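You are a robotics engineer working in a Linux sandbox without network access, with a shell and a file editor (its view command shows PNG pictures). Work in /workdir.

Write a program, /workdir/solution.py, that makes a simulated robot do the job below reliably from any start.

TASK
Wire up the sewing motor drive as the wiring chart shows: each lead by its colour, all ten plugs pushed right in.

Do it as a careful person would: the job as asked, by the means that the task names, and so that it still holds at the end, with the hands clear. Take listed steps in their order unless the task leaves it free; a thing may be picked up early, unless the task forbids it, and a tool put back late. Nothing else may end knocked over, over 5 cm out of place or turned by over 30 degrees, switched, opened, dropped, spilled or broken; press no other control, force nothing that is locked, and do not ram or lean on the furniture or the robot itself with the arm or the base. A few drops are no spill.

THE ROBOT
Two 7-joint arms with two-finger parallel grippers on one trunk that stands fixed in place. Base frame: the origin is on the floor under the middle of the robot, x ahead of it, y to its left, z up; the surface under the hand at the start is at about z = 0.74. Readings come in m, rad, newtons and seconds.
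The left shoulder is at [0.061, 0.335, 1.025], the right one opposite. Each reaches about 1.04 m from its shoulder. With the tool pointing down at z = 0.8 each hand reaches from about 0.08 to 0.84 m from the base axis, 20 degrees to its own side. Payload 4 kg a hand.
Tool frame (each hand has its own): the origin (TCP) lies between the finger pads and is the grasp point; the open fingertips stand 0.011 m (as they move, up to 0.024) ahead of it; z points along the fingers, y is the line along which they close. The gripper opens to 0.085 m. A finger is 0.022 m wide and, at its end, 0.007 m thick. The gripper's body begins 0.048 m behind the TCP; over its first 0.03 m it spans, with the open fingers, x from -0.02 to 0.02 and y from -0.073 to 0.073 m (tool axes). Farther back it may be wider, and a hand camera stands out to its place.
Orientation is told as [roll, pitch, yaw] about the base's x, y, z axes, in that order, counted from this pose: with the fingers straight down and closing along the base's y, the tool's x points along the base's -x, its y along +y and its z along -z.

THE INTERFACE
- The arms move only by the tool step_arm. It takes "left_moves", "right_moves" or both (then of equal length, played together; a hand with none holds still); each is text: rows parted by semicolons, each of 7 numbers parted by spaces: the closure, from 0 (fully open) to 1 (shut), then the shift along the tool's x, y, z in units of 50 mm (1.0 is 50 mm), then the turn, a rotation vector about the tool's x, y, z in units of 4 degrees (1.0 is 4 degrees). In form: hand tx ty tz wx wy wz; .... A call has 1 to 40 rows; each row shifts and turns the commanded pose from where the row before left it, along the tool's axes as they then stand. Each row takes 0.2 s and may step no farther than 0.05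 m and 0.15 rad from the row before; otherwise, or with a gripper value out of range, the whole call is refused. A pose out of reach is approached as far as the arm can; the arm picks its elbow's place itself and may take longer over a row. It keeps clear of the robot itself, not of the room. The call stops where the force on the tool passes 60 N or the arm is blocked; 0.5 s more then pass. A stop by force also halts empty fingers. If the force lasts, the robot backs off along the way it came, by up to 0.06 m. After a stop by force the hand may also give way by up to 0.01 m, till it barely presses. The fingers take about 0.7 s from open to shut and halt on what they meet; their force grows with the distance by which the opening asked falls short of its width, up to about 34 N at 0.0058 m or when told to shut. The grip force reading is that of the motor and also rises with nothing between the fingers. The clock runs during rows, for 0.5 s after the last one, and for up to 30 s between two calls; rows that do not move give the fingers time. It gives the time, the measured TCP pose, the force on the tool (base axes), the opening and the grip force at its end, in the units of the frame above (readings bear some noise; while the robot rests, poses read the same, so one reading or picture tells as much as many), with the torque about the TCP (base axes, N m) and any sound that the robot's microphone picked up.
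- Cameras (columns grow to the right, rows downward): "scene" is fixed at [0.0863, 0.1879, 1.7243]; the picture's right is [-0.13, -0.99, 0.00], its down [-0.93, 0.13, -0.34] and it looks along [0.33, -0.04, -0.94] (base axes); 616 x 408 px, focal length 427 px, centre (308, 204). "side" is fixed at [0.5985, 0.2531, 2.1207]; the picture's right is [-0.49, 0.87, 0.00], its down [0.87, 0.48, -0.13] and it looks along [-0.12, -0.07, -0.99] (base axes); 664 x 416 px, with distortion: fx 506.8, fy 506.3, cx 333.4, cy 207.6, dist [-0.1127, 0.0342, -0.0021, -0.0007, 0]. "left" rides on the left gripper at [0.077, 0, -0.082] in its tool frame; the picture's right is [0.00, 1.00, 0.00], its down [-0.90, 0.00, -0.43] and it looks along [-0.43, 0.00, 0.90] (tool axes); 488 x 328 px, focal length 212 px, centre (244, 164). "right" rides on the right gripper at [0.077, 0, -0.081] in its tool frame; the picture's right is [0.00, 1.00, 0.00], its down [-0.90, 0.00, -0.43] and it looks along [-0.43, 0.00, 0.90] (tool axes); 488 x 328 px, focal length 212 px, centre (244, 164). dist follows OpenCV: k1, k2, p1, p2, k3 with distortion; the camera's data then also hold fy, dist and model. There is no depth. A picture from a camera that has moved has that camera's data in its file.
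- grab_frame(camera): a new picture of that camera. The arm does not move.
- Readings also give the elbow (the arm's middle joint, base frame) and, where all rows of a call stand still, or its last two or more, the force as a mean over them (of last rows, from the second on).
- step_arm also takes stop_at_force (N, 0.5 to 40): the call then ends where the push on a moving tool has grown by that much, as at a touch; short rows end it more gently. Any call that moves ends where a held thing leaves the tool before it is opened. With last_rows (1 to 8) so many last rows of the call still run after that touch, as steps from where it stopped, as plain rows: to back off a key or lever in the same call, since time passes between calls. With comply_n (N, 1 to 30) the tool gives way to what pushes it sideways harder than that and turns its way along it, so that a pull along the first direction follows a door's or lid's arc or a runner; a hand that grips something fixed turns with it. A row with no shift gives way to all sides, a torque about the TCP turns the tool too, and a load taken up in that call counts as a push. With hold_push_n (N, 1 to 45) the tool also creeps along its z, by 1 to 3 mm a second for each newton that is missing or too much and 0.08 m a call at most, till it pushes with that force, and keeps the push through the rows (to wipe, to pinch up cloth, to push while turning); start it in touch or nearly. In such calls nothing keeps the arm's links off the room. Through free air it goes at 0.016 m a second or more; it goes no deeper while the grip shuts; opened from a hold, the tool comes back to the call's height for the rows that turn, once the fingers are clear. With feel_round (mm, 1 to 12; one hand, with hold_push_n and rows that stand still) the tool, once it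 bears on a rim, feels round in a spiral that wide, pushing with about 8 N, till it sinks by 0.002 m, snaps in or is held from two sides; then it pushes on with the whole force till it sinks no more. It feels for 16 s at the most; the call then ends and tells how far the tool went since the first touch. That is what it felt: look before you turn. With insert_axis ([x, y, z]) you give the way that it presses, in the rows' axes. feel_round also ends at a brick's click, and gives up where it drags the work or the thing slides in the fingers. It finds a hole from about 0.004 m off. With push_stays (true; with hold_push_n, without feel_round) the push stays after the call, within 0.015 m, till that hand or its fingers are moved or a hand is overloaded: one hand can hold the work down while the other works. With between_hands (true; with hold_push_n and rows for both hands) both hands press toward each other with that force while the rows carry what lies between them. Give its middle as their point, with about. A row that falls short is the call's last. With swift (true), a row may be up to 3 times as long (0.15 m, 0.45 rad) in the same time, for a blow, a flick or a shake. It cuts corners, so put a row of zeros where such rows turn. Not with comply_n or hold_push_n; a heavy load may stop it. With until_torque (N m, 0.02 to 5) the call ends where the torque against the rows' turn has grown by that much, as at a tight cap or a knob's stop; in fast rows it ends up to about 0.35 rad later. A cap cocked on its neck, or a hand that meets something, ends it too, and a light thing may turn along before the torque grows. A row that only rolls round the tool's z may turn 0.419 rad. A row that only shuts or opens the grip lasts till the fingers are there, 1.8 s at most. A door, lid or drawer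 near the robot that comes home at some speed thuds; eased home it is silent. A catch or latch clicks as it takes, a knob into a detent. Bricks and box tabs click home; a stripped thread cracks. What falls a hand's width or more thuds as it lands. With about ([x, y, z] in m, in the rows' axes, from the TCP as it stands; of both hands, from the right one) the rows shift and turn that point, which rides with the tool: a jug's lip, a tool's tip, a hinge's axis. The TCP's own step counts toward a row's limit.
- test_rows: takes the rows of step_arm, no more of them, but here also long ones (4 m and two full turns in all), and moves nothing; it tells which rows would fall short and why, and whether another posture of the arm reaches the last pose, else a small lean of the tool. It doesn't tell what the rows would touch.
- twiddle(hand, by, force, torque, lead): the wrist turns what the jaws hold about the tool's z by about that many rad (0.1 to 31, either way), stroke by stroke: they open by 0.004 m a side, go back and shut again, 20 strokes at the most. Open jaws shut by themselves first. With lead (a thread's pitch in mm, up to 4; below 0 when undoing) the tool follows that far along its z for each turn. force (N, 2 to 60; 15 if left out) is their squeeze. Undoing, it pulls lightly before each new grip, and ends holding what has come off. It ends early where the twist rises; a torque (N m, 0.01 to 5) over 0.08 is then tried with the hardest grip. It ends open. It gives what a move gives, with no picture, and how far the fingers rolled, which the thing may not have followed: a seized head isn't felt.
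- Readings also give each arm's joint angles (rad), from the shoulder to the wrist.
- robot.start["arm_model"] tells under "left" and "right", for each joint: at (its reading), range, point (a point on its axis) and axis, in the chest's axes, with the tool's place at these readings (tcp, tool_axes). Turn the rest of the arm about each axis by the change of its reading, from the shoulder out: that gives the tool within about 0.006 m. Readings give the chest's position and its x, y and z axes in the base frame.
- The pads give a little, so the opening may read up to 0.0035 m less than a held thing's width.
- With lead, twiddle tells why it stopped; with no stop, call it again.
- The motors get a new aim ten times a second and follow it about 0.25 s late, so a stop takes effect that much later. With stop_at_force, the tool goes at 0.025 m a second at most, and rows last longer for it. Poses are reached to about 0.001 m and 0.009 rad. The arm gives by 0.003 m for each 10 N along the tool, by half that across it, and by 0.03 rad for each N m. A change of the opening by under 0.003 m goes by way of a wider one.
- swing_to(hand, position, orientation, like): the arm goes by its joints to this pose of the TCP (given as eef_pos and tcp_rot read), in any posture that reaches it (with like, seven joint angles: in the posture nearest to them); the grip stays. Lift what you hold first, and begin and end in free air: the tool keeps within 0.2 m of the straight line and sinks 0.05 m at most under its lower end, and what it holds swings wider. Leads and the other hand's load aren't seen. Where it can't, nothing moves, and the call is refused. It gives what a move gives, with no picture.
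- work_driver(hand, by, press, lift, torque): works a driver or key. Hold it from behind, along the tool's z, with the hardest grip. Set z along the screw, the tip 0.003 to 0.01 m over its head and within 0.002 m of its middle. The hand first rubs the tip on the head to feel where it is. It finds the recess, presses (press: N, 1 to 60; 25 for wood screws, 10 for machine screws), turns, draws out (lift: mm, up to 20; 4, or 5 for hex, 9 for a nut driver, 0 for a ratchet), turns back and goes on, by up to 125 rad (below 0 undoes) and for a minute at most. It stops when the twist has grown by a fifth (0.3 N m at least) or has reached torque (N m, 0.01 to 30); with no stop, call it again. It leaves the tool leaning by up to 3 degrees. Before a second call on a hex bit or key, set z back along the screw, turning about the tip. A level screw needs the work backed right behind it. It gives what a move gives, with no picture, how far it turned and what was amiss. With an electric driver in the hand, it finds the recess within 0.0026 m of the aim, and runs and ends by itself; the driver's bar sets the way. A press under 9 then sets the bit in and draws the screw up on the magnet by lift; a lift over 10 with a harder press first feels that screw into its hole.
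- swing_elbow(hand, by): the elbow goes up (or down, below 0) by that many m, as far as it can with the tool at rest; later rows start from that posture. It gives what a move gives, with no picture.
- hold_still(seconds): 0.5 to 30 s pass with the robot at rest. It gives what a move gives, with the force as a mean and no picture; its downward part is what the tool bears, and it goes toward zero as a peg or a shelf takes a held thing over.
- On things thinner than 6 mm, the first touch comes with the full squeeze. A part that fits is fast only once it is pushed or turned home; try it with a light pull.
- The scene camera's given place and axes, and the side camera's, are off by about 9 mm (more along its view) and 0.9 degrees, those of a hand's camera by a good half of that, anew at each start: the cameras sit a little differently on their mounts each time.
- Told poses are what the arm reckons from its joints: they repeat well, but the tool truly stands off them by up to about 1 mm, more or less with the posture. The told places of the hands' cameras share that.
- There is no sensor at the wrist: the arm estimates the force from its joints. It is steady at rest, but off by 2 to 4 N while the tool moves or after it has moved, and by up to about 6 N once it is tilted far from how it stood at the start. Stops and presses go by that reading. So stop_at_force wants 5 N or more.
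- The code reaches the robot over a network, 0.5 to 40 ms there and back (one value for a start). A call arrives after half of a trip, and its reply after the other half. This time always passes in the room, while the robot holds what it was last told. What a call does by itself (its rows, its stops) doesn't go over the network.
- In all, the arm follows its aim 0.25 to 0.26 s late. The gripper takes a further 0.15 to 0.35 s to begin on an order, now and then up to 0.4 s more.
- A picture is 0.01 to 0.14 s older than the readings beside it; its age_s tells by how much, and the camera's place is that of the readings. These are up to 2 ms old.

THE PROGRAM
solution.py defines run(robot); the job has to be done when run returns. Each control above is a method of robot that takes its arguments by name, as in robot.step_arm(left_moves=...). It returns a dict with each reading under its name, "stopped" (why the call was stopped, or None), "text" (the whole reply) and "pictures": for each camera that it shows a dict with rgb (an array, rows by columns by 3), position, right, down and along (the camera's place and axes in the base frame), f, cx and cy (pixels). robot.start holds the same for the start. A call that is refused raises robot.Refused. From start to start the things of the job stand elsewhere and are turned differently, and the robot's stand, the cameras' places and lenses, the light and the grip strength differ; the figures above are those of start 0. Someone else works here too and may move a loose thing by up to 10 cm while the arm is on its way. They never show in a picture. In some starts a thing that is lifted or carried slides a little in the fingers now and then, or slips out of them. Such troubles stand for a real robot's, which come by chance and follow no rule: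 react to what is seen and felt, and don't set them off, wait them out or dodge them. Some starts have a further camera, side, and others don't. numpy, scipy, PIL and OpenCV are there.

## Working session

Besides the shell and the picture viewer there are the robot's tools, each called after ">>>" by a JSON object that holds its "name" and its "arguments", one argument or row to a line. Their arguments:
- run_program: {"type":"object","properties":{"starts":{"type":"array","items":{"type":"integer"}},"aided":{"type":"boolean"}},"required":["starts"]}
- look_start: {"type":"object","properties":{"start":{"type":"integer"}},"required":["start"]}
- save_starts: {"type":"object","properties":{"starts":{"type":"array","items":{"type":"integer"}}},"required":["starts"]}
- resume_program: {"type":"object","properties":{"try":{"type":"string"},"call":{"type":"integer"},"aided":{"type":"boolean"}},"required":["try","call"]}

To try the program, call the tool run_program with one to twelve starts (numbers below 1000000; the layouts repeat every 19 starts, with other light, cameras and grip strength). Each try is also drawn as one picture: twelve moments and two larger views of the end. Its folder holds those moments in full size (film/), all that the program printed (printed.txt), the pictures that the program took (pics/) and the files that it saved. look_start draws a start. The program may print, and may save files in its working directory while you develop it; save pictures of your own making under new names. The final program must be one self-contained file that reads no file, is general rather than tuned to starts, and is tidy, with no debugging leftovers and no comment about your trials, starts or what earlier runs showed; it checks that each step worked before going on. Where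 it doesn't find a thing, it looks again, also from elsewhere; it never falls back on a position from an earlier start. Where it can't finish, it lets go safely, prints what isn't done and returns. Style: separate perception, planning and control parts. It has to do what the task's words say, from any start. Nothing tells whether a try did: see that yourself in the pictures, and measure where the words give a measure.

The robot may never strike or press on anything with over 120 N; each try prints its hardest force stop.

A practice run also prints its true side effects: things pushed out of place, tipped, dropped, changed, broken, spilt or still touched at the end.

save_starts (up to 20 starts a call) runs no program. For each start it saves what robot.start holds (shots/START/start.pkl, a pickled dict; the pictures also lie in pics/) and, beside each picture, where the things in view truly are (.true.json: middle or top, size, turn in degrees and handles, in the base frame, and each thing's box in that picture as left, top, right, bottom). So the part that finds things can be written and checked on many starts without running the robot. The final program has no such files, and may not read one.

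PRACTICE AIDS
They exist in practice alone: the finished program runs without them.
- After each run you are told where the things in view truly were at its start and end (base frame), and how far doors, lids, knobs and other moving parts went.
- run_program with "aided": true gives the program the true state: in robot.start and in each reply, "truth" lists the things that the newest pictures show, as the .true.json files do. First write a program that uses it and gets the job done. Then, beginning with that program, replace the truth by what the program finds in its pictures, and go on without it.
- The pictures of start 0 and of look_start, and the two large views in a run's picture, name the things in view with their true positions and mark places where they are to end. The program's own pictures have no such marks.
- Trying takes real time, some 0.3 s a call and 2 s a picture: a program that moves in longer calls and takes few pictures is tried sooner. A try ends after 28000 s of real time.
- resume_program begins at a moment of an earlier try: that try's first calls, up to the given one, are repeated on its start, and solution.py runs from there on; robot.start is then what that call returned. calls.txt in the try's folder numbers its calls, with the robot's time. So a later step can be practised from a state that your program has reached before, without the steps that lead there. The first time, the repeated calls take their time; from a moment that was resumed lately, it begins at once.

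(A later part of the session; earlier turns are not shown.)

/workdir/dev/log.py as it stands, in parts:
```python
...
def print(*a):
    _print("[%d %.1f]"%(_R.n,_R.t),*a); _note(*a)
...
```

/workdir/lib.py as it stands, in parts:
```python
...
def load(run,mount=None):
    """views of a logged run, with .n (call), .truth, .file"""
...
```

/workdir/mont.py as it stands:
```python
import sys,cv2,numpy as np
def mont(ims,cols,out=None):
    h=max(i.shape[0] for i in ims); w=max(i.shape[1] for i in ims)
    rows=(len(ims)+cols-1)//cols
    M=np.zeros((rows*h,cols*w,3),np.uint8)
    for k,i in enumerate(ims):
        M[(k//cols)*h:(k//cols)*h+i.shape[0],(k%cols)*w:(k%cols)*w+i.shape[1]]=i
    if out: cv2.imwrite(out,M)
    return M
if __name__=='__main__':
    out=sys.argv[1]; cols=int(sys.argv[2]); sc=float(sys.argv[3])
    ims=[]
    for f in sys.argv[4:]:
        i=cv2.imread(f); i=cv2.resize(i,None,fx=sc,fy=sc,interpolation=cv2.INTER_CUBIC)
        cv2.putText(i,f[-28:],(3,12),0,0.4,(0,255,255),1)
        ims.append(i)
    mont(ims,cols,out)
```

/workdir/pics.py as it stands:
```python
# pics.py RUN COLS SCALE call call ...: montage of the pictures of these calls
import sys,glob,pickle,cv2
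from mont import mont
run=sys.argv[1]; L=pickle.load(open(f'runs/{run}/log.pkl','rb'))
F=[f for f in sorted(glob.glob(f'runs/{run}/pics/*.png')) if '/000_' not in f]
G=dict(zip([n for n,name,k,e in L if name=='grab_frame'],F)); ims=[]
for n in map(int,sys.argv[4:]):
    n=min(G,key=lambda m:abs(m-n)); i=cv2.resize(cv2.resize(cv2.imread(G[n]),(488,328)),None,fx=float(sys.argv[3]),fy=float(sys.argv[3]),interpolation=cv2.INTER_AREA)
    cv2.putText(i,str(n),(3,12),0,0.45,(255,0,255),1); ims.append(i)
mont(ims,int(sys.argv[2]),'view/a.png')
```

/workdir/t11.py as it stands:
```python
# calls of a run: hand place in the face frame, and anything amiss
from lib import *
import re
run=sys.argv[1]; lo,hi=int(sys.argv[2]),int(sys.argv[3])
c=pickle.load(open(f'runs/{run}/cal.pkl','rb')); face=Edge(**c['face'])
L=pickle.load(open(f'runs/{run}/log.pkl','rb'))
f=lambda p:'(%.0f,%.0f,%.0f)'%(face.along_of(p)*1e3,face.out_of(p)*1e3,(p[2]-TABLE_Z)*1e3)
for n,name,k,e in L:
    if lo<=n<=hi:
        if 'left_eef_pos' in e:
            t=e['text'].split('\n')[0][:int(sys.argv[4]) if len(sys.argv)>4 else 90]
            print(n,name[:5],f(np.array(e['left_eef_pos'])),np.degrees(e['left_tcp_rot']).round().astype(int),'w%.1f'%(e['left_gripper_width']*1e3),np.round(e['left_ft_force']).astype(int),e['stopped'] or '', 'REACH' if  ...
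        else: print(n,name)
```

View /workdir/view/a.png

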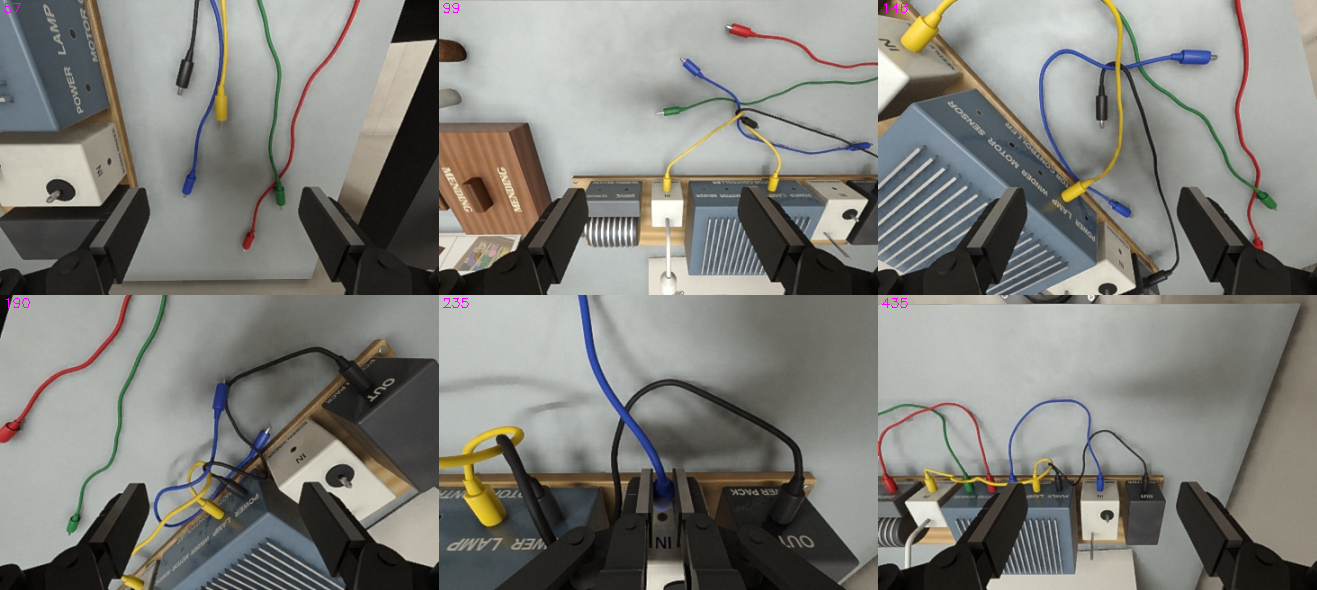

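```bash
cd /workdir && python3 t11.py 025_start4009 85 101 | cut -c1-200; python3 - <<'E'
import pickle
L=pickle.load(open('/workdir/runs/025_start4009/log.pkl','rb'))
for n,name,k,e in L:
    if 85<=n<=100 and 'out of reach' in e.get('text',''):
        t=e['text']; i=t.index('out of reach'); print(n,t[max(0,i-150):i+250].replace('\n',' '),e['left_joint angles'],e['left_elbow'])
E
python3 pics.py 025_start4009 3 0.8 84 119 121
```

```text
85 step_ (258,215,160) [0 0 0] w85.1 [ 0  0 -1]  
86 grab_frame
87 step_ (260,229,87) [0 0 0] w14.4 [ 0 -2  0]  REACH
88 step_ (260,229,87) [0 0 0] w14.4 [ 0 -2  0]  
89 step_ (261,230,140) [0 0 0] w14.4 [-1 -1 -1]  
90 step_ (241,139,245) [0 0 0] w85.1 [ 0 -1  0]  
91 grab_frame
92 step_ (-48,140,244) [0 0 0] w85.1 [ 0  0 -1]  
93 grab_frame
94 step_ (261,215,160) [0 0 6] w85.1 [-1 -3  1]  
95 grab_frame
96 step_ (259,213,68) [0 0 0] w14.7 [0 0 2]  
97 step_ (260,213,48) [0 0 0] w14.7 [-1  1  0]  
98 step_ (260,211,35) [0 0 0] w14.7 [0 0 2]  REACH
99 step_ (260,211,35) [0 0 0] w14.7 [0 0 2]  
100 step_ (259,211,140) [0 0 0] w14.7 [ 0 -1  0]  
101 step_ (241,149,245) [0 0 0] w85.1 [-1 -3 -1]  
87 th: 0.0144 left_grip_force: 0.1 left_joint angles: [0.192, 0.258, 0.117, 2.529, 3.061, -0.365, -0.005] left_elbow: [0.1673, 0.3149, 1.4312] left hand out of reach, approached as far as the arm can: row 4 (row 4: joint 4, 5 at its end (1 is at the shoulder); short by 0.019 m and 0.0 rad) right_eef_pos: [0.3012, -0.5201, 1.0497] right_tcp_rot: [0.0, -0.002, 0.0] right_ft_force: [2.6, -0.8, 0.8] righ [0.192, 0.258, 0.117, 2.529, 3.061, -0.365, -0.005] [0.1673, 0.3149, 1.4312]
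98 idth: 0.0147 left_grip_force: 0.0 left_joint angles: [0.094, 0.489, 0.017, 2.531, 3.049, -0.129, 0.01] left_elbow: [0.2569, 0.3169, 1.3959] left hand out of reach, approached as far as the arm can: row 5 (row 5: joint 4, 5 at its end (1 is at the shoulder); short by 0.005 m and 0.017 rad) right_eef_pos: [0.3011, -0.5201, 1.0497] right_tcp_rot: [0.0, -0.002, 0.0] right_ft_force: [0.9, -1.2, 0.9] ri [0.094, 0.489, 0.017, 2.531, 3.049, -0.129, 0.01] [0.2569, 0.3169, 1.3959]
```

View /workdir/view/a.png

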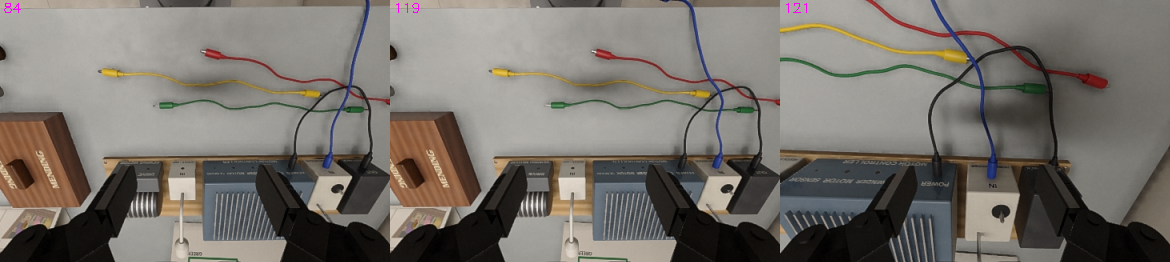

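```bash
cd /workdir && ls && wc -l src/* && cat mkfinal.py && cat src/k_arm.py
```

```text
__pycache__
build.sh
cal.pkl
cal2.pkl
dev
ed.py
lib.py
mkfinal.py
mkres.py
mont.py
old
pics
pics.py
runs
sh.py
shots
solution.py
sq.py
src
start0
t1.py
t10.py
t11.py
t12.py
t13.py
t14.py
t14b.py
t15.py
t16.py
t17.py
t18.py
t19.py
t2.py
t20.py
t21.py
t3.py
t4.py
t5.py
t6.py
t7.py
t8.py
t9.py
tr.py
view
   76 src/a_head.py
   55 src/b_view.py
   76 src/c_board.py
   50 src/d_fingers.py
   82 src/e_sockets.py
   44 src/f_chart.py
  173 src/g_leads.py
   69 src/k_arm.py
  286 src/l_plan.py
   82 src/m_arm.py
  316 src/n_job.py
   12 src/z_run.py
 1321 total
import glob,re,py_compile
s=''.join(open(f).read() for f in sorted(glob.glob('src/*.py')))
s=''.join(l for l in s.splitlines(True) if not re.match(r'\s*(trace\(|depth = lambda)',l))
s=s.replace('def push_in(self, socket, plug, tip)','def push_in(self, socket)').replace('self.push_in(socket, plug, tip)','self.push_in(socket)')
assert 'trace' not in s
open('solution.py','w').write(s); py_compile.compile('solution.py'); print(len(s.splitlines()),'lines')


# ------------------------------------------------------------------ planning: the arm's postures

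class Chain:
    """Kinematics of one arm."""

    def __init__(self, start, side):
        model = start["arm_model"][side]
        chest, origin = np.array(start["chest axes"]).T, np.array(start["chest position"])
        self.at = np.array(model["at"])
        self.limits = np.array(model["range"])
        self.points = np.array(model["point"]) @ chest.T + origin
        self.axes = np.array(model["axis"]) @ chest.T
        self.tcp = chest @ np.array(model["tcp"]) + origin
        self.tool = chest @ np.array(model["tool_axes"]).T
        self.shoulder = self.points[1]
        self.wrist_in_tool = self.tool.T @ (self.points[5] - self.tcp)

    def reach(self, place, axes):
        """From the shoulder to the wrist."""
        return place + axes @ self.wrist_in_tool - self.shoulder

    def reaches(self, place, axes):
        """Whether the tool gets there from the working posture, with some stretch and some roll to spare."""
        reach = self.reach(place, axes)
        return 0.22 < np.linalg.norm(reach) < 0.69 and abs(wrap(yaw_of(-axes[:, 0]) - yaw_of(reach))) < 2.45

    def leaning(self, place, yaw, tilt, stretch=0.69):
        """Tool axes at a place that lean toward the shoulder as far as the reach asks for."""
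        choices = [attitude(yaw, tilt, -lean) for lean in np.radians(np.arange(0, 61, 3))]
        return min(choices, key=lambda axes: max(np.linalg.norm(self.reach(place, axes)), stretch))

    def forward(self, angles):
        whole, shift = np.eye(3), np.zeros(3)
        points, axes = [], []
        for point, axis, step in zip(self.points, self.axes, turn(self.axes * (angles - self.at)[:, None])):
            points.append(whole @ point + shift)
            axes.append(whole @ axis)
            shift = shift + whole @ (point - step @ point)
            whole = whole @ step
        return whole @ self.tcp + shift, whole @ self.tool, np.array(points), np.array(axes)

    def posture(self, place, axes):
        """Joint angles with the elbow up and a little to the right, and the wrist bent back, or None.

        In this posture the hand turns far both ways, and the left elbow stays off the wall.
        """
        reach = self.reach(place, axes)
        left = np.cross(UP, reach) / np.linalg.norm(reach[:2])
        offset = -np.interp(np.linalg.norm(reach), [0.55, 0.73], [0.13, 0.03])
        angles = np.array([yaw_of(reach) * self.axes[0, 2], 0.6, 0, 1.8, 0, 0.7, 0])
        for _ in range(80):
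            tcp, tool, points, joints = self.forward(angles)
            error = np.r_[place - tcp, 0.3 * turn_vector(axes @ tool.T),
                          offset - left @ (points[3] - self.shoulder)]
            if np.abs(error).max() < 3e-4:
                break
            swivel = np.cross(joints, points[3] - points) @ left * (np.arange(7) < 3)
            slopes = np.vstack([np.cross(joints, tcp - points).T, 0.3 * joints.T, swivel])
            change = np.linalg.solve(slopes.T @ slopes + 1e-4 * np.eye(7), slopes.T @ error)
            angles += change * min(1.0, 0.4 / np.abs(change).max())
        else:
            return None
        if wrap(angles[1]) < 0:
            angles = angles * [1, -1, 1, 1, 1, 1, 1] + np.pi * np.array([1, 0, 1, 0, 0, 0, 0])
        if wrap(angles[5]) > 0:
            angles = angles * [1, 1, 1, 1, 1, -1, 1] + np.pi * np.array([0, 0, 0, 0, 1, 0, 1])
        return wrap(angles)
```

```bash
cd /workdir && cat src/a_head.py src/l_plan.py
```

```text
"""Wire up the sewing motor drive: ten plugs, each into the socket that the chart shows."""
from collections import Counter
from dataclasses import dataclass, replace
from itertools import combinations, islice, product

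import cv2
import numpy as np
from scipy import ndimage
from scipy.optimize import least_squares
from scipy.spatial.transform import Rotation

# The workplace and its parts (m).
TABLE_Z = 0.74
COLOURS = ("black", "blue", "yellow", "red", "green")
HUES = np.array([227.0, 54.0, 359.0, 132.0])
LEAST_TINTS = (0.25, 0.42, 0.42, 0.16)
BODY_RADIUS = 0.0065
BODY_LENGTH = 0.024
BOOT_LENGTH = 0.012
PIN_LENGTHS = (0.0095, 0.0095, 0.0095, 0.0095, 0.014)
CABLE_RADIUS = 0.002
LYING_Z = TABLE_Z + BODY_RADIUS
BOARD_LIP = 0.008
TABLE_DEPTH = 0.275

# The hand (m, tool frame).
OPEN_WIDTH = 0.0852
FINGERTIP = 0.024
FINGER_HALF = 0.011
FINGER_THICKNESS = 0.007
CAMERA_IN_TOOL = np.array([0.077, 0.0, -0.0813])
CAMERA_AXES = np.array([[0.0, 1.0, 0.0], [-0.9026, 0.0, -0.4305], [-0.4305, 0.0, 0.9026]]).T
FINGERS_DOWN = np.diag([-1.0, 1.0, -1.0])
UP = np.array([0.0, 0.0, 1.0])

# A plug is held a little behind its middle, with the fingers tilted so that the hand keeps off the fronts.
GRIP_BEHIND = 0.004
TILT = 0.14

# A round is one look over the table and one attempt at a plug.
ROUNDS = 60


class Trouble(Exception):
    """A step that did not work and that cannot be mended."""


# ------------------------------------------------------------------ geometry

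def turn(vector):
    return Rotation.from_rotvec(vector).as_matrix()


def turn_vector(matrix):
    return Rotation.from_matrix(matrix).as_rotvec()


def heading(yaw):
    return np.array([np.cos(yaw), np.sin(yaw), 0.0])


def yaw_of(vector):
    return np.arctan2(vector[..., 1], vector[..., 0])


def wrap(angle):
    return (angle + np.pi) % (2 * np.pi) - np.pi


def attitude(yaw, tilt=0.0, lean=0.0):
    """Tool axes with the camera trailing the heading yaw; the fingers tilt ahead and lean to the left."""
    return turn([0, 0, yaw]) @ turn([lean, 0, 0]) @ turn([0, -tilt, 0]) @ FINGERS_DOWN


def at_height(point, z):
    return np.array([point[0], point[1], z])


# ------------------------------------------------------------------ planning: grips

@dataclass
class Socket:
    number: int
    place: np.ndarray
    colour: int
    filled: bool = False


@dataclass
class Step:
    """A plug (None if it is out of sight), its socket, and whether its lead is to be hoisted on the way."""
    plug: Plug | None
    socket: Socket
    hoist: bool


@dataclass
class Grip:
    """How the fingers take a lying plug or cable. gap: from the table to the shut fingers' lowest corner."""
    point: np.ndarray
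    radius: float
    opening: float
    yaw: float
    tilt: float = 0.0
    lean: float = 0.0
    gap: float = 0.0
    cost: float = 0.0

    @property
    def axes(self):
        return attitude(self.yaw, self.tilt, self.lean)

    @property
    def hold(self):
        """Where the gripped point lies in the tool frame."""
        x, up = FINGER_HALF * np.clip(3 * (self.tilt - np.clip(self.tilt, -TILT, TILT)), -0.7, 0.7), self.axes[2]
        corner = np.array([FINGER_HALF, self.radius + FINGER_THICKNESS])
        lowest = FINGERTIP * up[2] - corner @ np.abs(up[:2]) - x * up[0]
        return np.array([x, 0.0, (lowest - self.gap + self.radius) / up[2]])

    @property
    def place(self):
        return at_height(self.point, TABLE_Z + self.radius) - self.axes @ self.hold


def hand_outline(opening):
    """Points on the outside of the hand and of its camera (tool frame)."""
    back, half = np.arange(0.0, 0.16, 0.008), opening / 2
    wide = np.interp(back, [0.0, 0.02, 0.047, 0.09, 0.11, 0.16], [0.007 + half, 0.01 + half, 0.031 + half, 0.066, 0.066, 0.045])
    deep = np.interp(back, [0.03, 0.04, 0.09, 0.1], [FINGER_HALF, 0.018, 0.02, 0.04])
    quarter = np.vstack([np.c_[np.full_like(back, FINGER_HALF), wide, FINGERTIP - back],
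                         np.c_[deep, np.minimum(wide, 0.03), FINGERTIP - back]])
    camera = CAMERA_IN_TOOL + np.array(list(product((-0.025, 0.025), repeat=3)))
    return np.vstack([camera] + [quarter * [x, y, 1] for x, y in product((-1, 1), repeat=2)])


class Planner:
    """Chooses grips and resting places on a map of the table."""

    def __init__(self, table, sockets, chain, failed):
        self.table, self.face, self.sockets, self.chain, self.failed = table, table.face, sockets, chain, failed
        self.to_bulky = ndimage.distance_transform_edt(~table.bulky).astype(np.float32) * table.CELL
        self.finished = [colour for colour in range(len(COLOURS)) if not self.free_sockets(colour)]
        self.overlaps = table.overlaps()
        right, left = self.face.right, self.face.left
        # Each block: its span along the board, how far it stands out from the fronts, and its height.
        blocks = [(right, left, BOARD_LIP, 0.018), (right, left, 0.0, 0.09), (-9, 9, -0.05, 0.14), (left + 0.13, 9, 9, 9)]
        seated = [self.face.along_of(socket.place) for socket in sockets if socket.filled]
        self.blocks = np.array(blocks + [(along - 0.007, along + 0.007, 0.05, 0.048) for along in seated]).T

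    def free_sockets(self, colour):
        return [socket for socket in self.sockets if socket.colour == colour and not socket.filled]

    def anchor(self, socket):
        """Where the cable leaves a plug that sits in the socket."""
        return socket.place - (BODY_LENGTH + BOOT_LENGTH) * self.face.inward

    def clearance(self, place, axes, opening):
        """The least room between the hand and what is not a loose lead."""
        points = place + hand_outline(opening) @ axes.T
        along, out, height = (part[:, None] for part in
                              (self.face.along_of(points), self.face.out_of(points), points[:, 2] - TABLE_Z))
        first, last, stands_out, top = self.blocks
        to_blocks = np.max([first - along, along - last, out - stands_out, height - top], 0)
        to_bulky = np.maximum(lookup(self.to_bulky, self.table.cells(points)[:, None], 1.0), height - 0.08)
        return min(to_blocks.min(), to_bulky.min())

    def possible(self, grip, room=0.004):
        place, axes = grip.place, grip.axes
        return (self.chain.reaches(place, axes) and abs(wrap(grip.yaw - self.face.yaw)) < 3.05
                and self.clearance(place, axes, grip.opening) > room)

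    def crowding(self, colour, grips):
        """For each grip, how much other leads are in the fingers' way; from 1 on it is likely to fail.

        Fingers that stay above the cables on the table mind only plugs, and what lies on top.
        All keep away from finished leads, which would be pulled out if they got caught.
        """
        others = np.delete(self.table.leads, colour, 0).max(0)
        finished = self.table.leads[self.finished].max(0, initial=0)
        plugs = blur(others, 4.0) - 0.05
        costs = np.zeros(len(grips))
        for kind in {(grip.radius, grip.opening, grip.gap) for grip in grips}:
            alike = [index for index, grip in enumerate(grips) if (grip.radius, grip.opening, grip.gap) == kind]
            poses = np.array([grips[index].point for index in alike]), [grips[index].yaw for index in alike]
            radius, outer = kind[0], kind[1] / 2 + FINGER_THICKNESS
            low = 3 if kind[2] > CABLE_RADIUS else 25
            for layer, across, weight in ((others, (radius - 0.002, outer), low),
                                          (self.table.leads[colour], (radius + 0.005, outer), low),
                                          (plugs, (radius, outer + 0.002), 25), (others, (0.0, radius / 2), 15)):
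                way = patch((-FINGER_HALF - 0.002, FINGER_HALF + 0.002), across)
                costs[alike] += weight * ramp(self.table.under(layer, way, *poses), 0.5, 0.8).mean(1)
            around = patch((-0.02 - 2.5 * radius, 0.02 + 2.5 * radius), (0.0, outer + 0.002))
            costs[alike] += 40 * ramp(self.table.under(finished, around, *poses), 0.5, 0.8).mean(1)
        return costs

    def failures(self, grip):
        """How often a grip has failed at that spot; one of another kind counts for less."""
        return sum(1.0 if grip.gap == other.gap else 0.3 for other in self.failed
                   if np.linalg.norm((grip.point - other.point)[:2]) < 0.015)

    def ranked(self, colour, grips):
        """The grips that are possible, the best first and one for each spot."""
        for grip, crowding in zip(grips, self.crowding(colour, grips)):
            grip.cost += crowding + self.failures(grip)
        spots = set()
        for grip in sorted(grips, key=lambda each: each.cost):
            if tuple(grip.point) not in spots and self.possible(grip):
                spots.add(tuple(grip.point))
                yield grip

    def wiring_grip(self, plug):
        """A grip that is good for pushing the plug in, or None: a deep one, or one that stays above the cables."""
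        kinds = [(GRIP_BEHIND, TILT, lean, 0.0) for lean in (0.0, 0.07, -0.07, 0.13, -0.13)]
        kinds.append((GRIP_BEHIND + 0.002, TILT / 2, 0.0, 0.0035))
        grips = [Grip(plug.centre - behind * heading(plug.yaw), BODY_RADIUS, opening, plug.yaw, tilt, lean, gap,
                      cost=abs(lean) + 80 * gap + 0.1 * (opening < 0.025))
                 for opening in (0.025, 0.021) for behind, tilt, lean, gap in kinds]
        return next(self.ranked(plug.colour, grips), None)

    def shifting_grips(self, plug):
        """Grips on the plug or its cable that are good for moving the plug elsewhere, the best first."""
        grips = [Grip(plug.centre + shift * heading(plug.yaw), BODY_RADIUS, opening, plug.yaw + back, 0.0, lean, gap,
                      cost=abs(lean) + 10 * abs(shift) + 0.1 * back + 100 * max(gap, 0) + 0.1 * (opening < 0.024))
                 for shift, opening, back in product((0.0, 0.008, -0.008), (0.024, 0.021), (0.0, np.pi))
                 for lean, gap in [(0.0, 0.004)] + [(lean, -0.0005) for lean in np.radians([0, 8, -8, 14, -14, 20, -20])]]
        points, yaws = self.table.cable(plug, 0.3)
        for index in range(2, len(points), 2):
            grips += [Grip(points[index], CABLE_RADIUS, 0.015, yaws[index] + back + askew, tilt, lean, -0.0005,
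                           cost=0.5 + 0.03 * index + 2 * abs(lean) + abs(askew) + abs(tilt))
                      for back, askew, tilt, lean in
                      product((0.0, np.pi), (0.0, 0.3, -0.3), (0.0, 0.45, -0.45), (0.0, 0.14, -0.14))]
        return self.ranked(plug.colour, grips)

    def shift(self, plug):
        """A grip for moving the plug and the same grip at its new place, or None."""
        moves = ((grip, self.resting_grip(plug, grip)) for grip in islice(self.shifting_grips(plug), 12))
        return next((move for move in moves if move[1]), None)

    def roll(self, plug):
        """The shut fingertips on top of a plug that lies close to the board, or None."""
        along, out = self.face.along_of(plug.centre), self.face.out_of(plug.centre)
        touches = [Grip(self.face.at(along + aside, out + nearer), 0.0, 0.0, self.face.yaw, tilt, gap=0.0115)
                   for tilt, aside, nearer in product((0.1, 0.25), (0.0, 0.007, -0.007), np.arange(-0.006, 0.007, 0.002))]
        touch = next((touch for touch in touches if out < 0.05 and self.possible(touch, 0.0015)), None)
        return touch and replace(touch, cost=0.8 + 4 * touch.tilt + self.failures(touch))

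    def strain(self, plug, centres):
        """How near the seated cables come to being taut if the plug is carried to each of these places.

        That is its own cable, and that of any finished lead which lies close enough to get caught.
        """
        strain = np.zeros(len(centres))
        for colour in range(len(COLOURS)):
            ends = [self.anchor(socket) for socket in self.sockets if socket.filled and socket.colour == colour]
            length = sum(np.linalg.norm(centres - end, axis=1) for end in ends)
            near = self.table.under(self.table.leads[colour], patch((-0.06, 0.04), (0.0, 0.02)), plug.centre, plug.yaw)
            if colour == plug.colour or (len(ends) == 2 and near.max() > 0.7):
                strain += np.maximum(length - 0.28, 0)
        return strain

    def resting_grip(self, plug, grip):
        """The grip as it will be when the plug is laid down, or None.

        A good place is near, well in view and free, even if the plug springs back from a twist,
        and it leaves the stiff cable neither bent nor pushed.
        """
        span = np.arange(-0.15, 0.151, 0.01)
        by_cable = np.linalg.norm(plug.centre - grip.point)
        ahead, aside, twists = (part.ravel() for part in np.meshgrid(
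            span, span, np.radians(np.arange(-90, 91, 22.5) if by_cable < 0.06 else [0.0])))
        shifts = np.c_[ahead, aside, 0 * ahead]
        follows = np.interp(by_cable, [0.06, 0.16], [1.0, 0.6])
        sprung = plug.centre + follows * shifts
        centres = grip.point + follows * shifts + Rotation.from_euler("z", twists[:, None]).apply(plug.centre - grip.point)
        yaws, anchor = plug.yaw + twists, self.table.cable(plug, 0.15)[0][-1]
        taken = np.maximum(np.delete(self.table.leads, plug.colour, 0).max(0), ~self.table.seen | self.table.bulky)
        taken = blur(taken + self.table.leads[self.finished].max(0, initial=0), 4.0)
        around = patch((-0.03, 0.025), (0.002, 0.028), 0.005)
        stretch = np.linalg.norm(centres - anchor, axis=1) - np.linalg.norm(plug.centre - anchor)
        costs = (8 * self.table.under(taken, around, centres, yaws, 1.0).mean(1)
                 + 5 * self.table.under(taken, around, sprung, np.full_like(yaws, plug.yaw), 1.0).mean(1)
                 + 4 * np.linalg.norm(shifts, axis=1) + 5 * np.maximum(-stretch, 0) + 0.15 * np.abs(twists)
                 + 0.5 * np.abs(wrap(yaws - yaw_of(centres - anchor))) + 40 * self.strain(plug, centres)
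                 + 40 * np.maximum(np.abs(self.face.out_of(centres) - 0.155) - 0.07, 0))
        for index in np.argsort(costs)[:1500]:
            resting = replace(grip, point=grip.point + shifts[index], yaw=grip.yaw + twists[index], gap=0.003)
            later = Grip(centres[index], BODY_RADIUS, 0.025, yaws[index], TILT)
            if np.linalg.norm(centres[index] - plug.centre) > 0.02 and self.possible(resting) and self.possible(later, 0.02):
                return resting
        return None

    def retrieval(self, socket):
        """For a lead whose plug is out of sight: a grip on its cable, and the same grip at its new place, or None.

        The cable is laid from the lead's other socket toward this one, which draws the plug onto the table.
        """
        face = self.face
        other = next(each for each in self.sockets if each.colour == socket.colour and each is not socket)
        anchor, side = at_height(self.anchor(other), LYING_Z), np.sign(other.number - socket.number)
        grips = [Grip(point, CABLE_RADIUS, 0.015, yaw + back, 0.0, lean, -0.0005,
                      cost=8 * abs(np.linalg.norm(point - anchor) - 0.2) + 2 * abs(lean))
                 for point, yaw in self.table.strands(socket.colour) if np.linalg.norm(point - anchor) > 0.1
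                 for back, lean in product((0.0, np.pi), (0.0, 0.14, -0.14))]
        for grip in self.ranked(socket.colour, grips):
            away = grip.point - anchor
            point = anchor + 0.75 * min(np.linalg.norm(away), 0.22) * heading(face.yaw + side * 2.3)
            for angle in (1.9, 2.1, 2.3):
                yaw = face.yaw + side * angle + np.pi * (away @ heading(grip.yaw) < 0)
                resting = replace(grip, point=point, yaw=wrap(yaw), gap=0.003)
                if abs(resting.yaw - wrap(grip.yaw)) < 2.0 and self.possible(resting):
                    return grip, resting
        return None

    def loose_plugs(self, colour):
        """The plugs of that colour that lie on the table, the likeliest first."""
        face = self.face
        seated = [face.along_of(socket.place) for socket in self.sockets if socket.filled and socket.colour == colour]
        plugs = [plug for plug in self.table.plugs(colour) if face.out_of(plug.centre) > max(
            [BOARD_LIP + 0.004] + [0.05 for along in seated if abs(face.along_of(plug.centre) - along) < 0.035])]
        return sorted(plugs, key=lambda plug: 0.1 * self.failures(Grip(plug.centre, 0.0, 0.0, plug.yaw)) - plug.score)

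    def effort(self, plug):
        """How hard it will be to get hold of the plug."""
        ways = ((self.wiring_grip(plug), 0), (next(self.shifting_grips(plug), None), 1), (self.roll(plug), 1))
        return min((grip.cost + detour for grip, detour in ways if grip), default=9) + 3 * (1 - plug.score)

    def points_right(self, plug):
        return heading(plug.yaw) @ self.face.along < 0

    def tangle(self, colour):
        """Over what length the lead may be wound round loose ones."""
        lengths = [self.overlaps[colour, other] for other in range(len(COLOURS)) if len(self.free_sockets(other)) == 2]
        return sum(length for length in lengths if length > 0.045)

    def turn_of(self, colour):
        """The lead's place in the order of work: the lower, the sooner.

        A lead that is half done or reaches the table's edge comes first. Then come tangled ones, and
        those nearest to the board, since the finished leads come to lie over that part of the table.
        """
        outs = [self.face.out_of(plug.centre) for plug in self.loose_plugs(colour)[:2]]
        if len(self.free_sockets(colour)) == 1 or self.table.reaches_edge(colour):
            return len(self.free_sockets(colour)) - 3
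        return min(outs, default=TABLE_DEPTH) - min(3 * self.tangle(colour), 0.9)

    def next_lead(self, spent):
        """The colour to deal with next. spent: each lead's vain rounds; a stubborn lead has to wait."""
        return min((colour for colour in range(len(COLOURS)) if self.free_sockets(colour)),
                   key=lambda colour: self.turn_of(colour) + 3 * (spent[colour] // 6) - 0.3 * (spent[colour] > 0))

    def next_step(self, colour):
        """Which plug of the lead goes where.

        A lead is hoisted on the way to its left socket, best by its left plug, unless it could carry
        another lead off the table. Otherwise a plug goes to the socket on its own side.
        """
        free = self.free_sockets(colour)
        hoist = len(free) == 2 and (not self.tangle(colour) or self.overlaps[colour, self.finished].any())
        plug = min(self.loose_plugs(colour)[:len(free)], default=None,
                   key=lambda plug: self.effort(plug) + 0.3 * (hoist and self.points_right(plug)))
        return Step(plug, free[-1] if plug and self.points_right(plug) and not hoist else free[0], hoist)
```

```bash
cd /workdir && cat src/m_arm.py src/n_job.py src/z_run.py
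```

```text
# ------------------------------------------------------------------ control: one arm

class Arm:
    """One arm with its hand and camera. place and axes are the measured pose of the tool."""

    def __init__(self, robot, side):
        self.robot, self.side = robot, side
        self.chain = Chain(robot.start, side)
        self.opening = OPEN_WIDTH
        self.mount = np.zeros(6)
        self.snapped = False
        self.note(robot.start)

    def note(self, reply):
        """Take in the readings. False if the arm was stopped or fell short."""
        self.text = reply.get("text") or ""
        self.place = np.array(reply[f"{self.side}_eef_pos"])
        self.axes = Rotation.from_euler("xyz", reply[f"{self.side}_tcp_rot"]).as_matrix() @ FINGERS_DOWN
        self.width = reply[f"{self.side}_gripper_width"]
        self.angles = reply[f"{self.side}_joint angles"]
        self.snapped |= "snap" in self.text
        return reply.get("stopped") is None and "out of reach" not in self.text

    @property
    def holds_plug(self):
        return not self.opening and self.width > BODY_RADIUS

    def rows(self, poses, step):
        """Rows that lead in straight lines through the poses. The hand turns by way of the heading ahead."""
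        way = [(self.place, self.axes)]
        for place, axes in poses:
            first, last = yaw_of(-way[-1][1][:, 0]), yaw_of(-axes[:, 0])
            if abs(last - first) > 2.8:
                way.append(((way[-1][0] + place) / 2, attitude((first + last) / 2)))
            way.append((place, axes))
        rows = []
        for (start, start_axes), (place, axes) in zip(way, way[1:]):
            twist = turn_vector(start_axes.T @ axes)
            count = int(max(1, np.ceil(np.linalg.norm(place - start) / step), np.ceil(np.linalg.norm(twist) / 0.148)))
            for index in range(count):
                shift = (start_axes @ turn(twist * index / count)).T @ (place - start) / count
                rows.append(np.r_[shift / 0.05, np.degrees(twist / count) / 4])
        return rows

    def play(self, rows, **options):
        closure = 1 - self.opening / OPEN_WIDTH
        text = "; ".join(" ".join(f"{value:.5f}" for value in (closure, *row)) for row in rows)
        return self.note(self.robot.step_arm(**{f"{self.side}_moves": text}, **options))

    def move(self, *poses, opening=None, step=0.045, **options):
        """Go through the poses. False if the arm was stopped or fell short."""
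        if opening is not None:
            self.opening = opening
        rows = self.rows(poses, step)
        return all(self.play(rows[first:first + 40], **options) for first in range(0, len(rows), 40))

    def shift(self, by, **options):
        return self.move((self.place + by, self.axes), **options)

    def grip(self, opening):
        self.opening = opening
        self.play([np.zeros(6)] * 2)

    def swing(self, place, axes):
        """Go to a pose by the joints, into the working posture. False if the arm can't."""
        angles, orientation = self.chain.posture(place, axes), Rotation.from_matrix(axes @ FINGERS_DOWN).as_euler("xyz")
        try:
            return angles is not None and self.note(self.robot.swing_to(
                hand=self.side, position=place.tolist(), orientation=orientation.tolist(), like=angles.tolist()))
        except self.robot.Refused:
            return False

    def look(self):
        picture = self.robot.grab_frame(camera=self.side)["pictures"][self.side]
        return View(picture, self.place, self.axes, self.mount)

    def look_from(self, place, axes):
        """A picture with the hand open; it is true to the measured pose, even if the arm fell short."""
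        self.move((place, axes), opening=OPEN_WIDTH)
        return self.look()


# ------------------------------------------------------------------ control: the survey

def find_edge(arm):
    """The board's front edge and the colour of the table."""
    for place in ((0.48, 0.1, 1.02), (0.43, -0.03, 1.05), (0.54, 0.2, 1.05), (0.37, 0.2, 1.08)):
        arm.swing(np.array(place), attitude(0.0))
        view = arm.look()
        white = table_colour(view)
        edge = find_board(view, white)
        if edge:
            return edge, white
    raise Trouble("the board was not found")


def find_colours(arm, edge):
    """The sockets' colours, from the left, as the chart behind the board shows them."""
    for aside, out, z, tilt in ((0.03, 0.0, 0.99, 0.87), (0.08, -0.02, 0.98, 0.95), (-0.02, 0.0, 1.01, 0.8),
                                (0.12, 0.03, 0.97, 1.0), (0.05, 0.05, 1.03, 0.85)):
        colours = read_chart(arm.look_from(edge.at(edge.middle + aside, out, z), attitude(edge.yaw, tilt)))
        if colours:
            return colours
    raise Trouble("the chart could not be read")


def measure_sockets(arm, edge, count):
    """The plane of the fronts and the sockets' places. This also tells the arm where its camera sits."""
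    face, views = replace(edge, point=edge.at(0.0, -0.003)), []
    for aside, out, z in ((0.0, 0.03, 0.85), (0.03, 0.035, 0.84), (-0.02, 0.04, 0.86)):
        stops = np.linspace(edge.right + 0.09, edge.left - 0.07, 6) + aside
        if views and abs(edge.along_of(arm.place) - stops[-1]) < 0.2:
            stops = stops[::-1]
        views += [arm.look_from(edge.at(along, out, z), attitude(edge.yaw, 0.43)) for along in stops]
        pads, mount = find_pads(views)
        for view in views:
            view.mount = mount
        sightings = find_sockets(views, face, count)
        if sightings:
            mount, fitted_face, places, misfit = adjust(sightings, face, pads, mount)
            trace("survey", None, misfit, len(sightings))
            if misfit < 1.5:
                arm.mount = mount
                return fitted_face, places
    raise Trouble("the sockets were not found")


# ------------------------------------------------------------------ control: the job

class Job:
    """The left hand surveys the bench and then wires it, plug by plug."""

    def __init__(self, robot):
        self.arm, self.idle_arm = Arm(robot, "left"), Arm(robot, "right")
        self.face = self.white = None
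        self.sockets, self.failed = [], []
        self.round, self.spent = 0, Counter()

    def survey(self):
        arm = self.arm
        self.idle_arm.move((np.array([0.3, -0.52, 1.05]), attitude(0.0)))
        edge, self.white = find_edge(arm)
        colours = find_colours(arm, edge)
        self.face, places = measure_sockets(arm, edge, len(colours))
        self.sockets = [Socket(index + 1, place + 0.0007 * UP, colour)
                        for index, (place, colour) in enumerate(zip(places, colours))]
        arm.move((self.face.at(self.face.along_of(arm.place), 0.1, 0.93), attitude(self.face.yaw)))

    def go_aloft(self, along, out=0.145):
        """Bring the open hand high over the table, in the working posture."""
        arm, face, axes = self.arm, self.face, attitude(self.face.yaw)
        if not arm.move((face.at(along, out, 0.985), axes), opening=OPEN_WIDTH) or arm.angles[5] > 0:
            trace("posture", None, arm.angles)
            arm.move((at_height(arm.place, 1.03), arm.axes))
            arm.swing(face.at(face.middle, 0.12, 1.05), axes)
            arm.move((face.at(along, out, 0.985), axes))

    def overview(self):
        """A map of the table; the viewpoints differ a little from round to round."""
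        face, table = self.face, Map(self.face, self.white)
        middle = face.middle + 0.025 * np.sin(2 * self.round)
        for along in sorted((middle + 0.17, middle - 0.12), key=lambda each: abs(each - face.along_of(self.arm.place))):
            self.go_aloft(along, 0.145 + 0.006 * np.cos(2 * self.round))
            table.add(self.arm.look())
        return table

    def planner(self, table):
        return Planner(table, self.sockets, self.arm.chain, self.failed)

    def look_closely(self, table, plug):
        """Add a near picture of the plug to the map. The hand is turned as it will grip."""
        face, planner = self.face, self.planner(table)
        grip = planner.wiring_grip(plug) or next(planner.shifting_grips(plug), None)
        point, yaw = (grip.point, grip.yaw) if grip else (plug.centre, face.yaw)
        spot = (plug.centre + point) / 2 + (0.03 + 0.015 * np.sin(2 * self.round)) * heading(yaw)
        place = face.at(min(face.along_of(spot), face.left + 0.05), max(face.out_of(spot), 0.06), 0.88)
        while not self.arm.chain.reaches(place, attitude(yaw)) and face.out_of(place) < 0.2:
            place = place - 0.01 * face.inward
        table.add(self.arm.look_from(place, attitude(yaw)))

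    def choose(self, table, colour):
        """The next step for the lead, once a near picture has borne out the choice of its plug."""
        looked = []
        while True:
            step = self.planner(table).next_step(colour)
            if not step.plug or any(np.linalg.norm(step.plug.centre - spot) < 0.025 for spot in looked):
                return step
            looked.append(step.plug.centre)
            self.look_closely(table, step.plug)

    def descend(self, grip):
        """Bring the fingers down around the lead. False if they don't get far enough to hold it."""
        arm, place, axes = self.arm, grip.place, grip.axes
        above = place - 0.025 * axes[:, 2]
        if not (arm.move((at_height(above, arm.place[2]), axes), (above + 0.02 * UP, axes), opening=grip.opening)
                and arm.move((above, axes), step=0.01)):
            return False
        arm.move((place, axes), step=0.004, stop_at_force=12)
        return grip.hold[2] + np.linalg.norm(arm.place - place) < FINGERTIP + 0.0005

    def take(self, grip, slack):
        """Close the fingers on the lead. If they don't hold it as planned, they let go and come up again."""
        arm = self.arm
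        if self.descend(grip):
            arm.grip(0.0)
            if 0.5 * grip.radius < arm.width < 2 * grip.radius + slack:
                return True
        trace("missed", None, f"{arm.width * 1000:.1f} mm wide, {np.linalg.norm(arm.place - grip.place) * 1000:.1f} mm off.")
        self.failed.append(grip)
        self.let_go(grip.opening)
        return False

    def let_go(self, opening):
        arm = self.arm
        arm.grip(opening)
        above = arm.place - 0.03 * arm.axes[:, 2]
        arm.move((above, arm.axes), (at_height(above, max(above[2], 0.88)), arm.axes), step=0.025)

    def lay_down(self, grip):
        arm, place, axes = self.arm, grip.place, grip.axes
        arm.move((at_height(place, arm.place[2]), axes), (place + 0.015 * UP, axes), step=0.025)
        arm.move((place, axes), step=0.004, stop_at_force=10)
        trace("down", None, arm.width, (arm.place - place).round(4))
        self.let_go(grip.opening)

    def shift_plug(self, grip, resting):
        """Lay the plug where the fingers can take it well."""
        if self.take(grip, 0.0055):
            above = self.arm.place - 0.02 * self.arm.axes[:, 2]
            self.arm.move((above, grip.axes), (above + 0.03 * UP, grip.axes), step=0.015)
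            self.lay_down(resting)

    def retrieve(self, table, socket):
        """Bring a plug that is out of sight, or that hangs over the table's edge, onto the table by its cable."""
        arm, move = self.arm, self.planner(table).retrieval(socket)
        if move:
            table.add(arm.look_from(at_height(move[0].point, 0.9), attitude(move[0].yaw)))
            move = self.planner(table).retrieval(socket)
        trace("shift", None, *(move or (None, None)))
        if move and self.take(move[0], 0.003):
            grip, resting = move
            arm.move((arm.place + 0.04 * UP, grip.axes), (resting.place + 0.12 * UP, resting.axes), step=0.012)
            self.lay_down(resting)

    def roll_out(self, touch):
        """Press the shut fingertips lightly on the plug and roll it away from the board."""
        arm, place, axes = self.arm, touch.place, touch.axes
        self.failed.append(touch)
        if arm.move((at_height(place, arm.place[2]), axes), (place + 0.012 * UP, axes), opening=0.0, step=0.02):
            arm.move((place - 0.004 * UP, axes), step=0.002, stop_at_force=6)
            trace("touched", None, (arm.place - place).round(4))
            start = arm.place - 0.002 * UP
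            arm.move((start, axes), (start - 0.04 * self.face.inward - 0.02 * touch.tilt * UP, axes), step=0.003)
        self.let_go(0.0)

    def socket_axes(self, socket, tilt):
        return self.arm.chain.leaning(socket.place - FINGERTIP * (self.face.inward - UP), self.face.yaw, tilt)

    def push(self, way):
        self.arm.shift(way * self.face.inward, step=0.002, stop_at_force=17)

    def push_in(self, socket, plug, tip):
        """Push the held plug in till it snaps. If it misses, feel for the hole; if it jams, rock it up and down."""
        arm, inward, start = self.arm, self.face.inward, (self.arm.place, self.arm.axes)
        depth = lambda: -self.face.out_of(arm.place + arm.axes @ tip) - PIN_LENGTHS[plug.colour]
        arm.snapped = False
        self.push(0.05)
        trace("pushed", plug, depth(), arm.snapped)
        if arm.holds_plug and not arm.snapped:
            arm.move(start, step=0.004)
            arm.play([np.zeros(6)] * 3, hold_push_n=20, feel_round=6, insert_axis=(inward @ arm.axes).tolist())
            trace("felt", plug, depth(), arm.snapped)
        for pitch in (0.1, 0.1, 0.1, 0.1, -0.5):
            if arm.holds_plug and not arm.snapped:
                swivel = turn(-pitch * self.face.along)
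                arm.move((socket.place + swivel @ (arm.place - socket.place), swivel @ arm.axes))
                self.push(0.03)
                trace("again", plug, depth(), arm.snapped)
        return arm.snapped

    def hoist(self, socket):
        """Lift the whole lead clear of the others, and trail its far end down to the right of the socket.

        It then lies on top, so that its second plug can't hook a finished lead on the way to its socket.
        """
        arm, face = self.arm, self.face
        last = max(face.along_of(socket.place), face.right + 0.28)
        first = max(last - 0.31, face.right + 0.03)
        alongs = [np.clip(face.along_of(arm.place), -0.1, 0.15), *(first + (last - first) * np.array([0, 0.1, 0.5, 0.93, 1]))]
        way = zip(alongs, (0.13, 0.15, 0.155, 0.18, 0.17, 0.1), (0.43, 0.41, 0.375, 0.3, 0.21, 0.11),
                  (0.8, 0.8, 0.8, 0.9, 0.7, 0.3), (0.02, 0.011, 0.006, 0.012, 0.015, 0.015))
        for along, out, height, yaw, step in way:
            place = face.at(along, out, TABLE_Z + height)
            if arm.holds_plug:
                arm.move((place, arm.chain.leaning(place, face.yaw + yaw, TILT, 0.65)), step=step)
                trace("hoisted", None, socket)

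    def wire(self, step, grip):
        """Take the plug and push it into its socket. If that fails, put it back."""
        arm, face, plug, socket = self.arm, self.face, step.plug, step.socket
        if not self.take(grip, 0.0015):
            return
        tip = plug.centre + (BODY_LENGTH / 2 + PIN_LENGTHS[plug.colour]) * heading(plug.yaw)
        tip, axes = (tip - arm.place) @ arm.axes * [1, 0, 1], self.socket_axes(socket, grip.tilt)

        def before(out, up=0.0):
            return socket.place - out * face.inward + up * UP - axes @ tip, axes

        above = arm.place - 0.02 * arm.axes[:, 2]
        onward = above + 0.1 * (socket.place - above)
        onward = face.at(face.along_of(onward), max(face.out_of(onward), 0.09), 0.845)
        lifted = (arm.move((above, grip.axes), step=0.01)
                  and arm.move((at_height(above, 0.825), grip.axes), (onward, grip.axes), step=0.025))
        if lifted and step.hoist:
            self.hoist(socket)
        arrived = (lifted and arm.holds_plug
                   and arm.move(before(0.06, 0.035), before(0.015, 0.03), before(0.008), step=0.025)
                   and arm.move(before(0.004), step=0.004))
        trace("before", plug, tip, grip, arm.look())
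        if arrived and self.push_in(socket, plug, tip):
            socket.filled, self.spent[plug.colour] = True, 0
            self.let_go(0.025)
        elif arm.holds_plug:
            arm.shift(-0.03 * face.inward, step=0.01)
            arm.move((at_height(arm.place, 0.845), arm.axes), (onward, grip.axes), step=0.025)
            self.failed.append(grip)
            self.lay_down(replace(grip, gap=0.003))
        else:
            print(f"The {COLOURS[plug.colour]} plug slipped out of the fingers; it is taken up again.")
            self.let_go(0.025)

    def attend(self, table, step):
        """Wire the plug, or bring it to where that can be done."""
        planner, plug = self.planner(table), step.plug
        grip = planner.wiring_grip(plug)
        trace("close", plug, grip, table)
        if grip and grip.cost < 0.6 + 0.4 * self.spent[plug.colour]:
            self.wire(step, grip)
            return
        move, touch = planner.shift(plug), planner.roll(plug)
        if touch and (not move or touch.cost < move[0].cost):
            trace("drag", plug, touch)
            self.roll_out(touch)
        elif move:
            trace("shift", plug, *move)
            self.shift_plug(*move)
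        else:
            trace("lost", None)
            self.failed.append(Grip(plug.centre, BODY_RADIUS, 0.025, plug.yaw))

    def wire_loose_plugs(self):
        while self.round < ROUNDS and not all(socket.filled for socket in self.sockets):
            self.round += 1
            table = self.overview()
            trace("map", None)
            colour = self.planner(table).next_lead(self.spent)
            self.spent[colour] += 1
            step = self.choose(table, colour)
            trace("overview", step.plug, step.socket, step.hoist)
            if step.plug:
                self.attend(table, step)
            else:
                self.retrieve(table, step.socket)

    def press_home(self, socket):
        """Feel for the plug in its socket and push it once more: work on the other leads may have loosened it."""
        arm, axes = self.arm, self.socket_axes(socket, TILT)
        place = socket.place - (BODY_LENGTH / 2 + GRIP_BEHIND + 0.001) * self.face.inward - axes @ [0.0, 0.0, 0.019]
        above = place - 0.035 * axes[:, 2] - 0.005 * self.face.inward
        arm.move((at_height(above, 0.86), axes), (above, axes), opening=0.025)
        arm.move((place, axes), step=0.005, stop_at_force=10)
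        arm.grip(0.0)
        start = arm.place
        socket.filled = arm.holds_plug
        if socket.filled:
            self.push(0.03)
        trace("pressed", None, socket.number, arm.width, ((start - place) * 1000).round(1), ((arm.place - start) * 1000).round(1), "snap" in arm.text)
        self.let_go(0.025)

    def work(self):
        self.survey()
        while True:
            self.wire_loose_plugs()
            self.go_aloft(self.face.middle)
            seated = [socket for socket in self.sockets if socket.filled]
            for socket in seated:
                self.press_home(socket)
            if all(socket.filled for socket in seated):
                break

    def withdraw(self):
        """Lay down what the hand still holds, and take the hand clear of the work."""
        arm, face = self.arm, self.face
        if not arm.opening and arm.width > CABLE_RADIUS:
            self.lay_down(Grip(face.at(face.along_of(arm.place), 0.12), BODY_RADIUS, 0.025, face.yaw, gap=0.003))
        arm.move((at_height(arm.place, max(arm.place[2], 0.98)), arm.axes))


def run(robot):
    job = Job(robot)
    try:
        job.work()
    except (Trouble, robot.Refused) as trouble:
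        print(f"Not done: {trouble}.")
    job.withdraw()
    for socket in job.sockets:
        if not socket.filled:
            print(f"Not done: socket {socket.number} from the left lacks its {COLOURS[socket.colour]} plug.")
```

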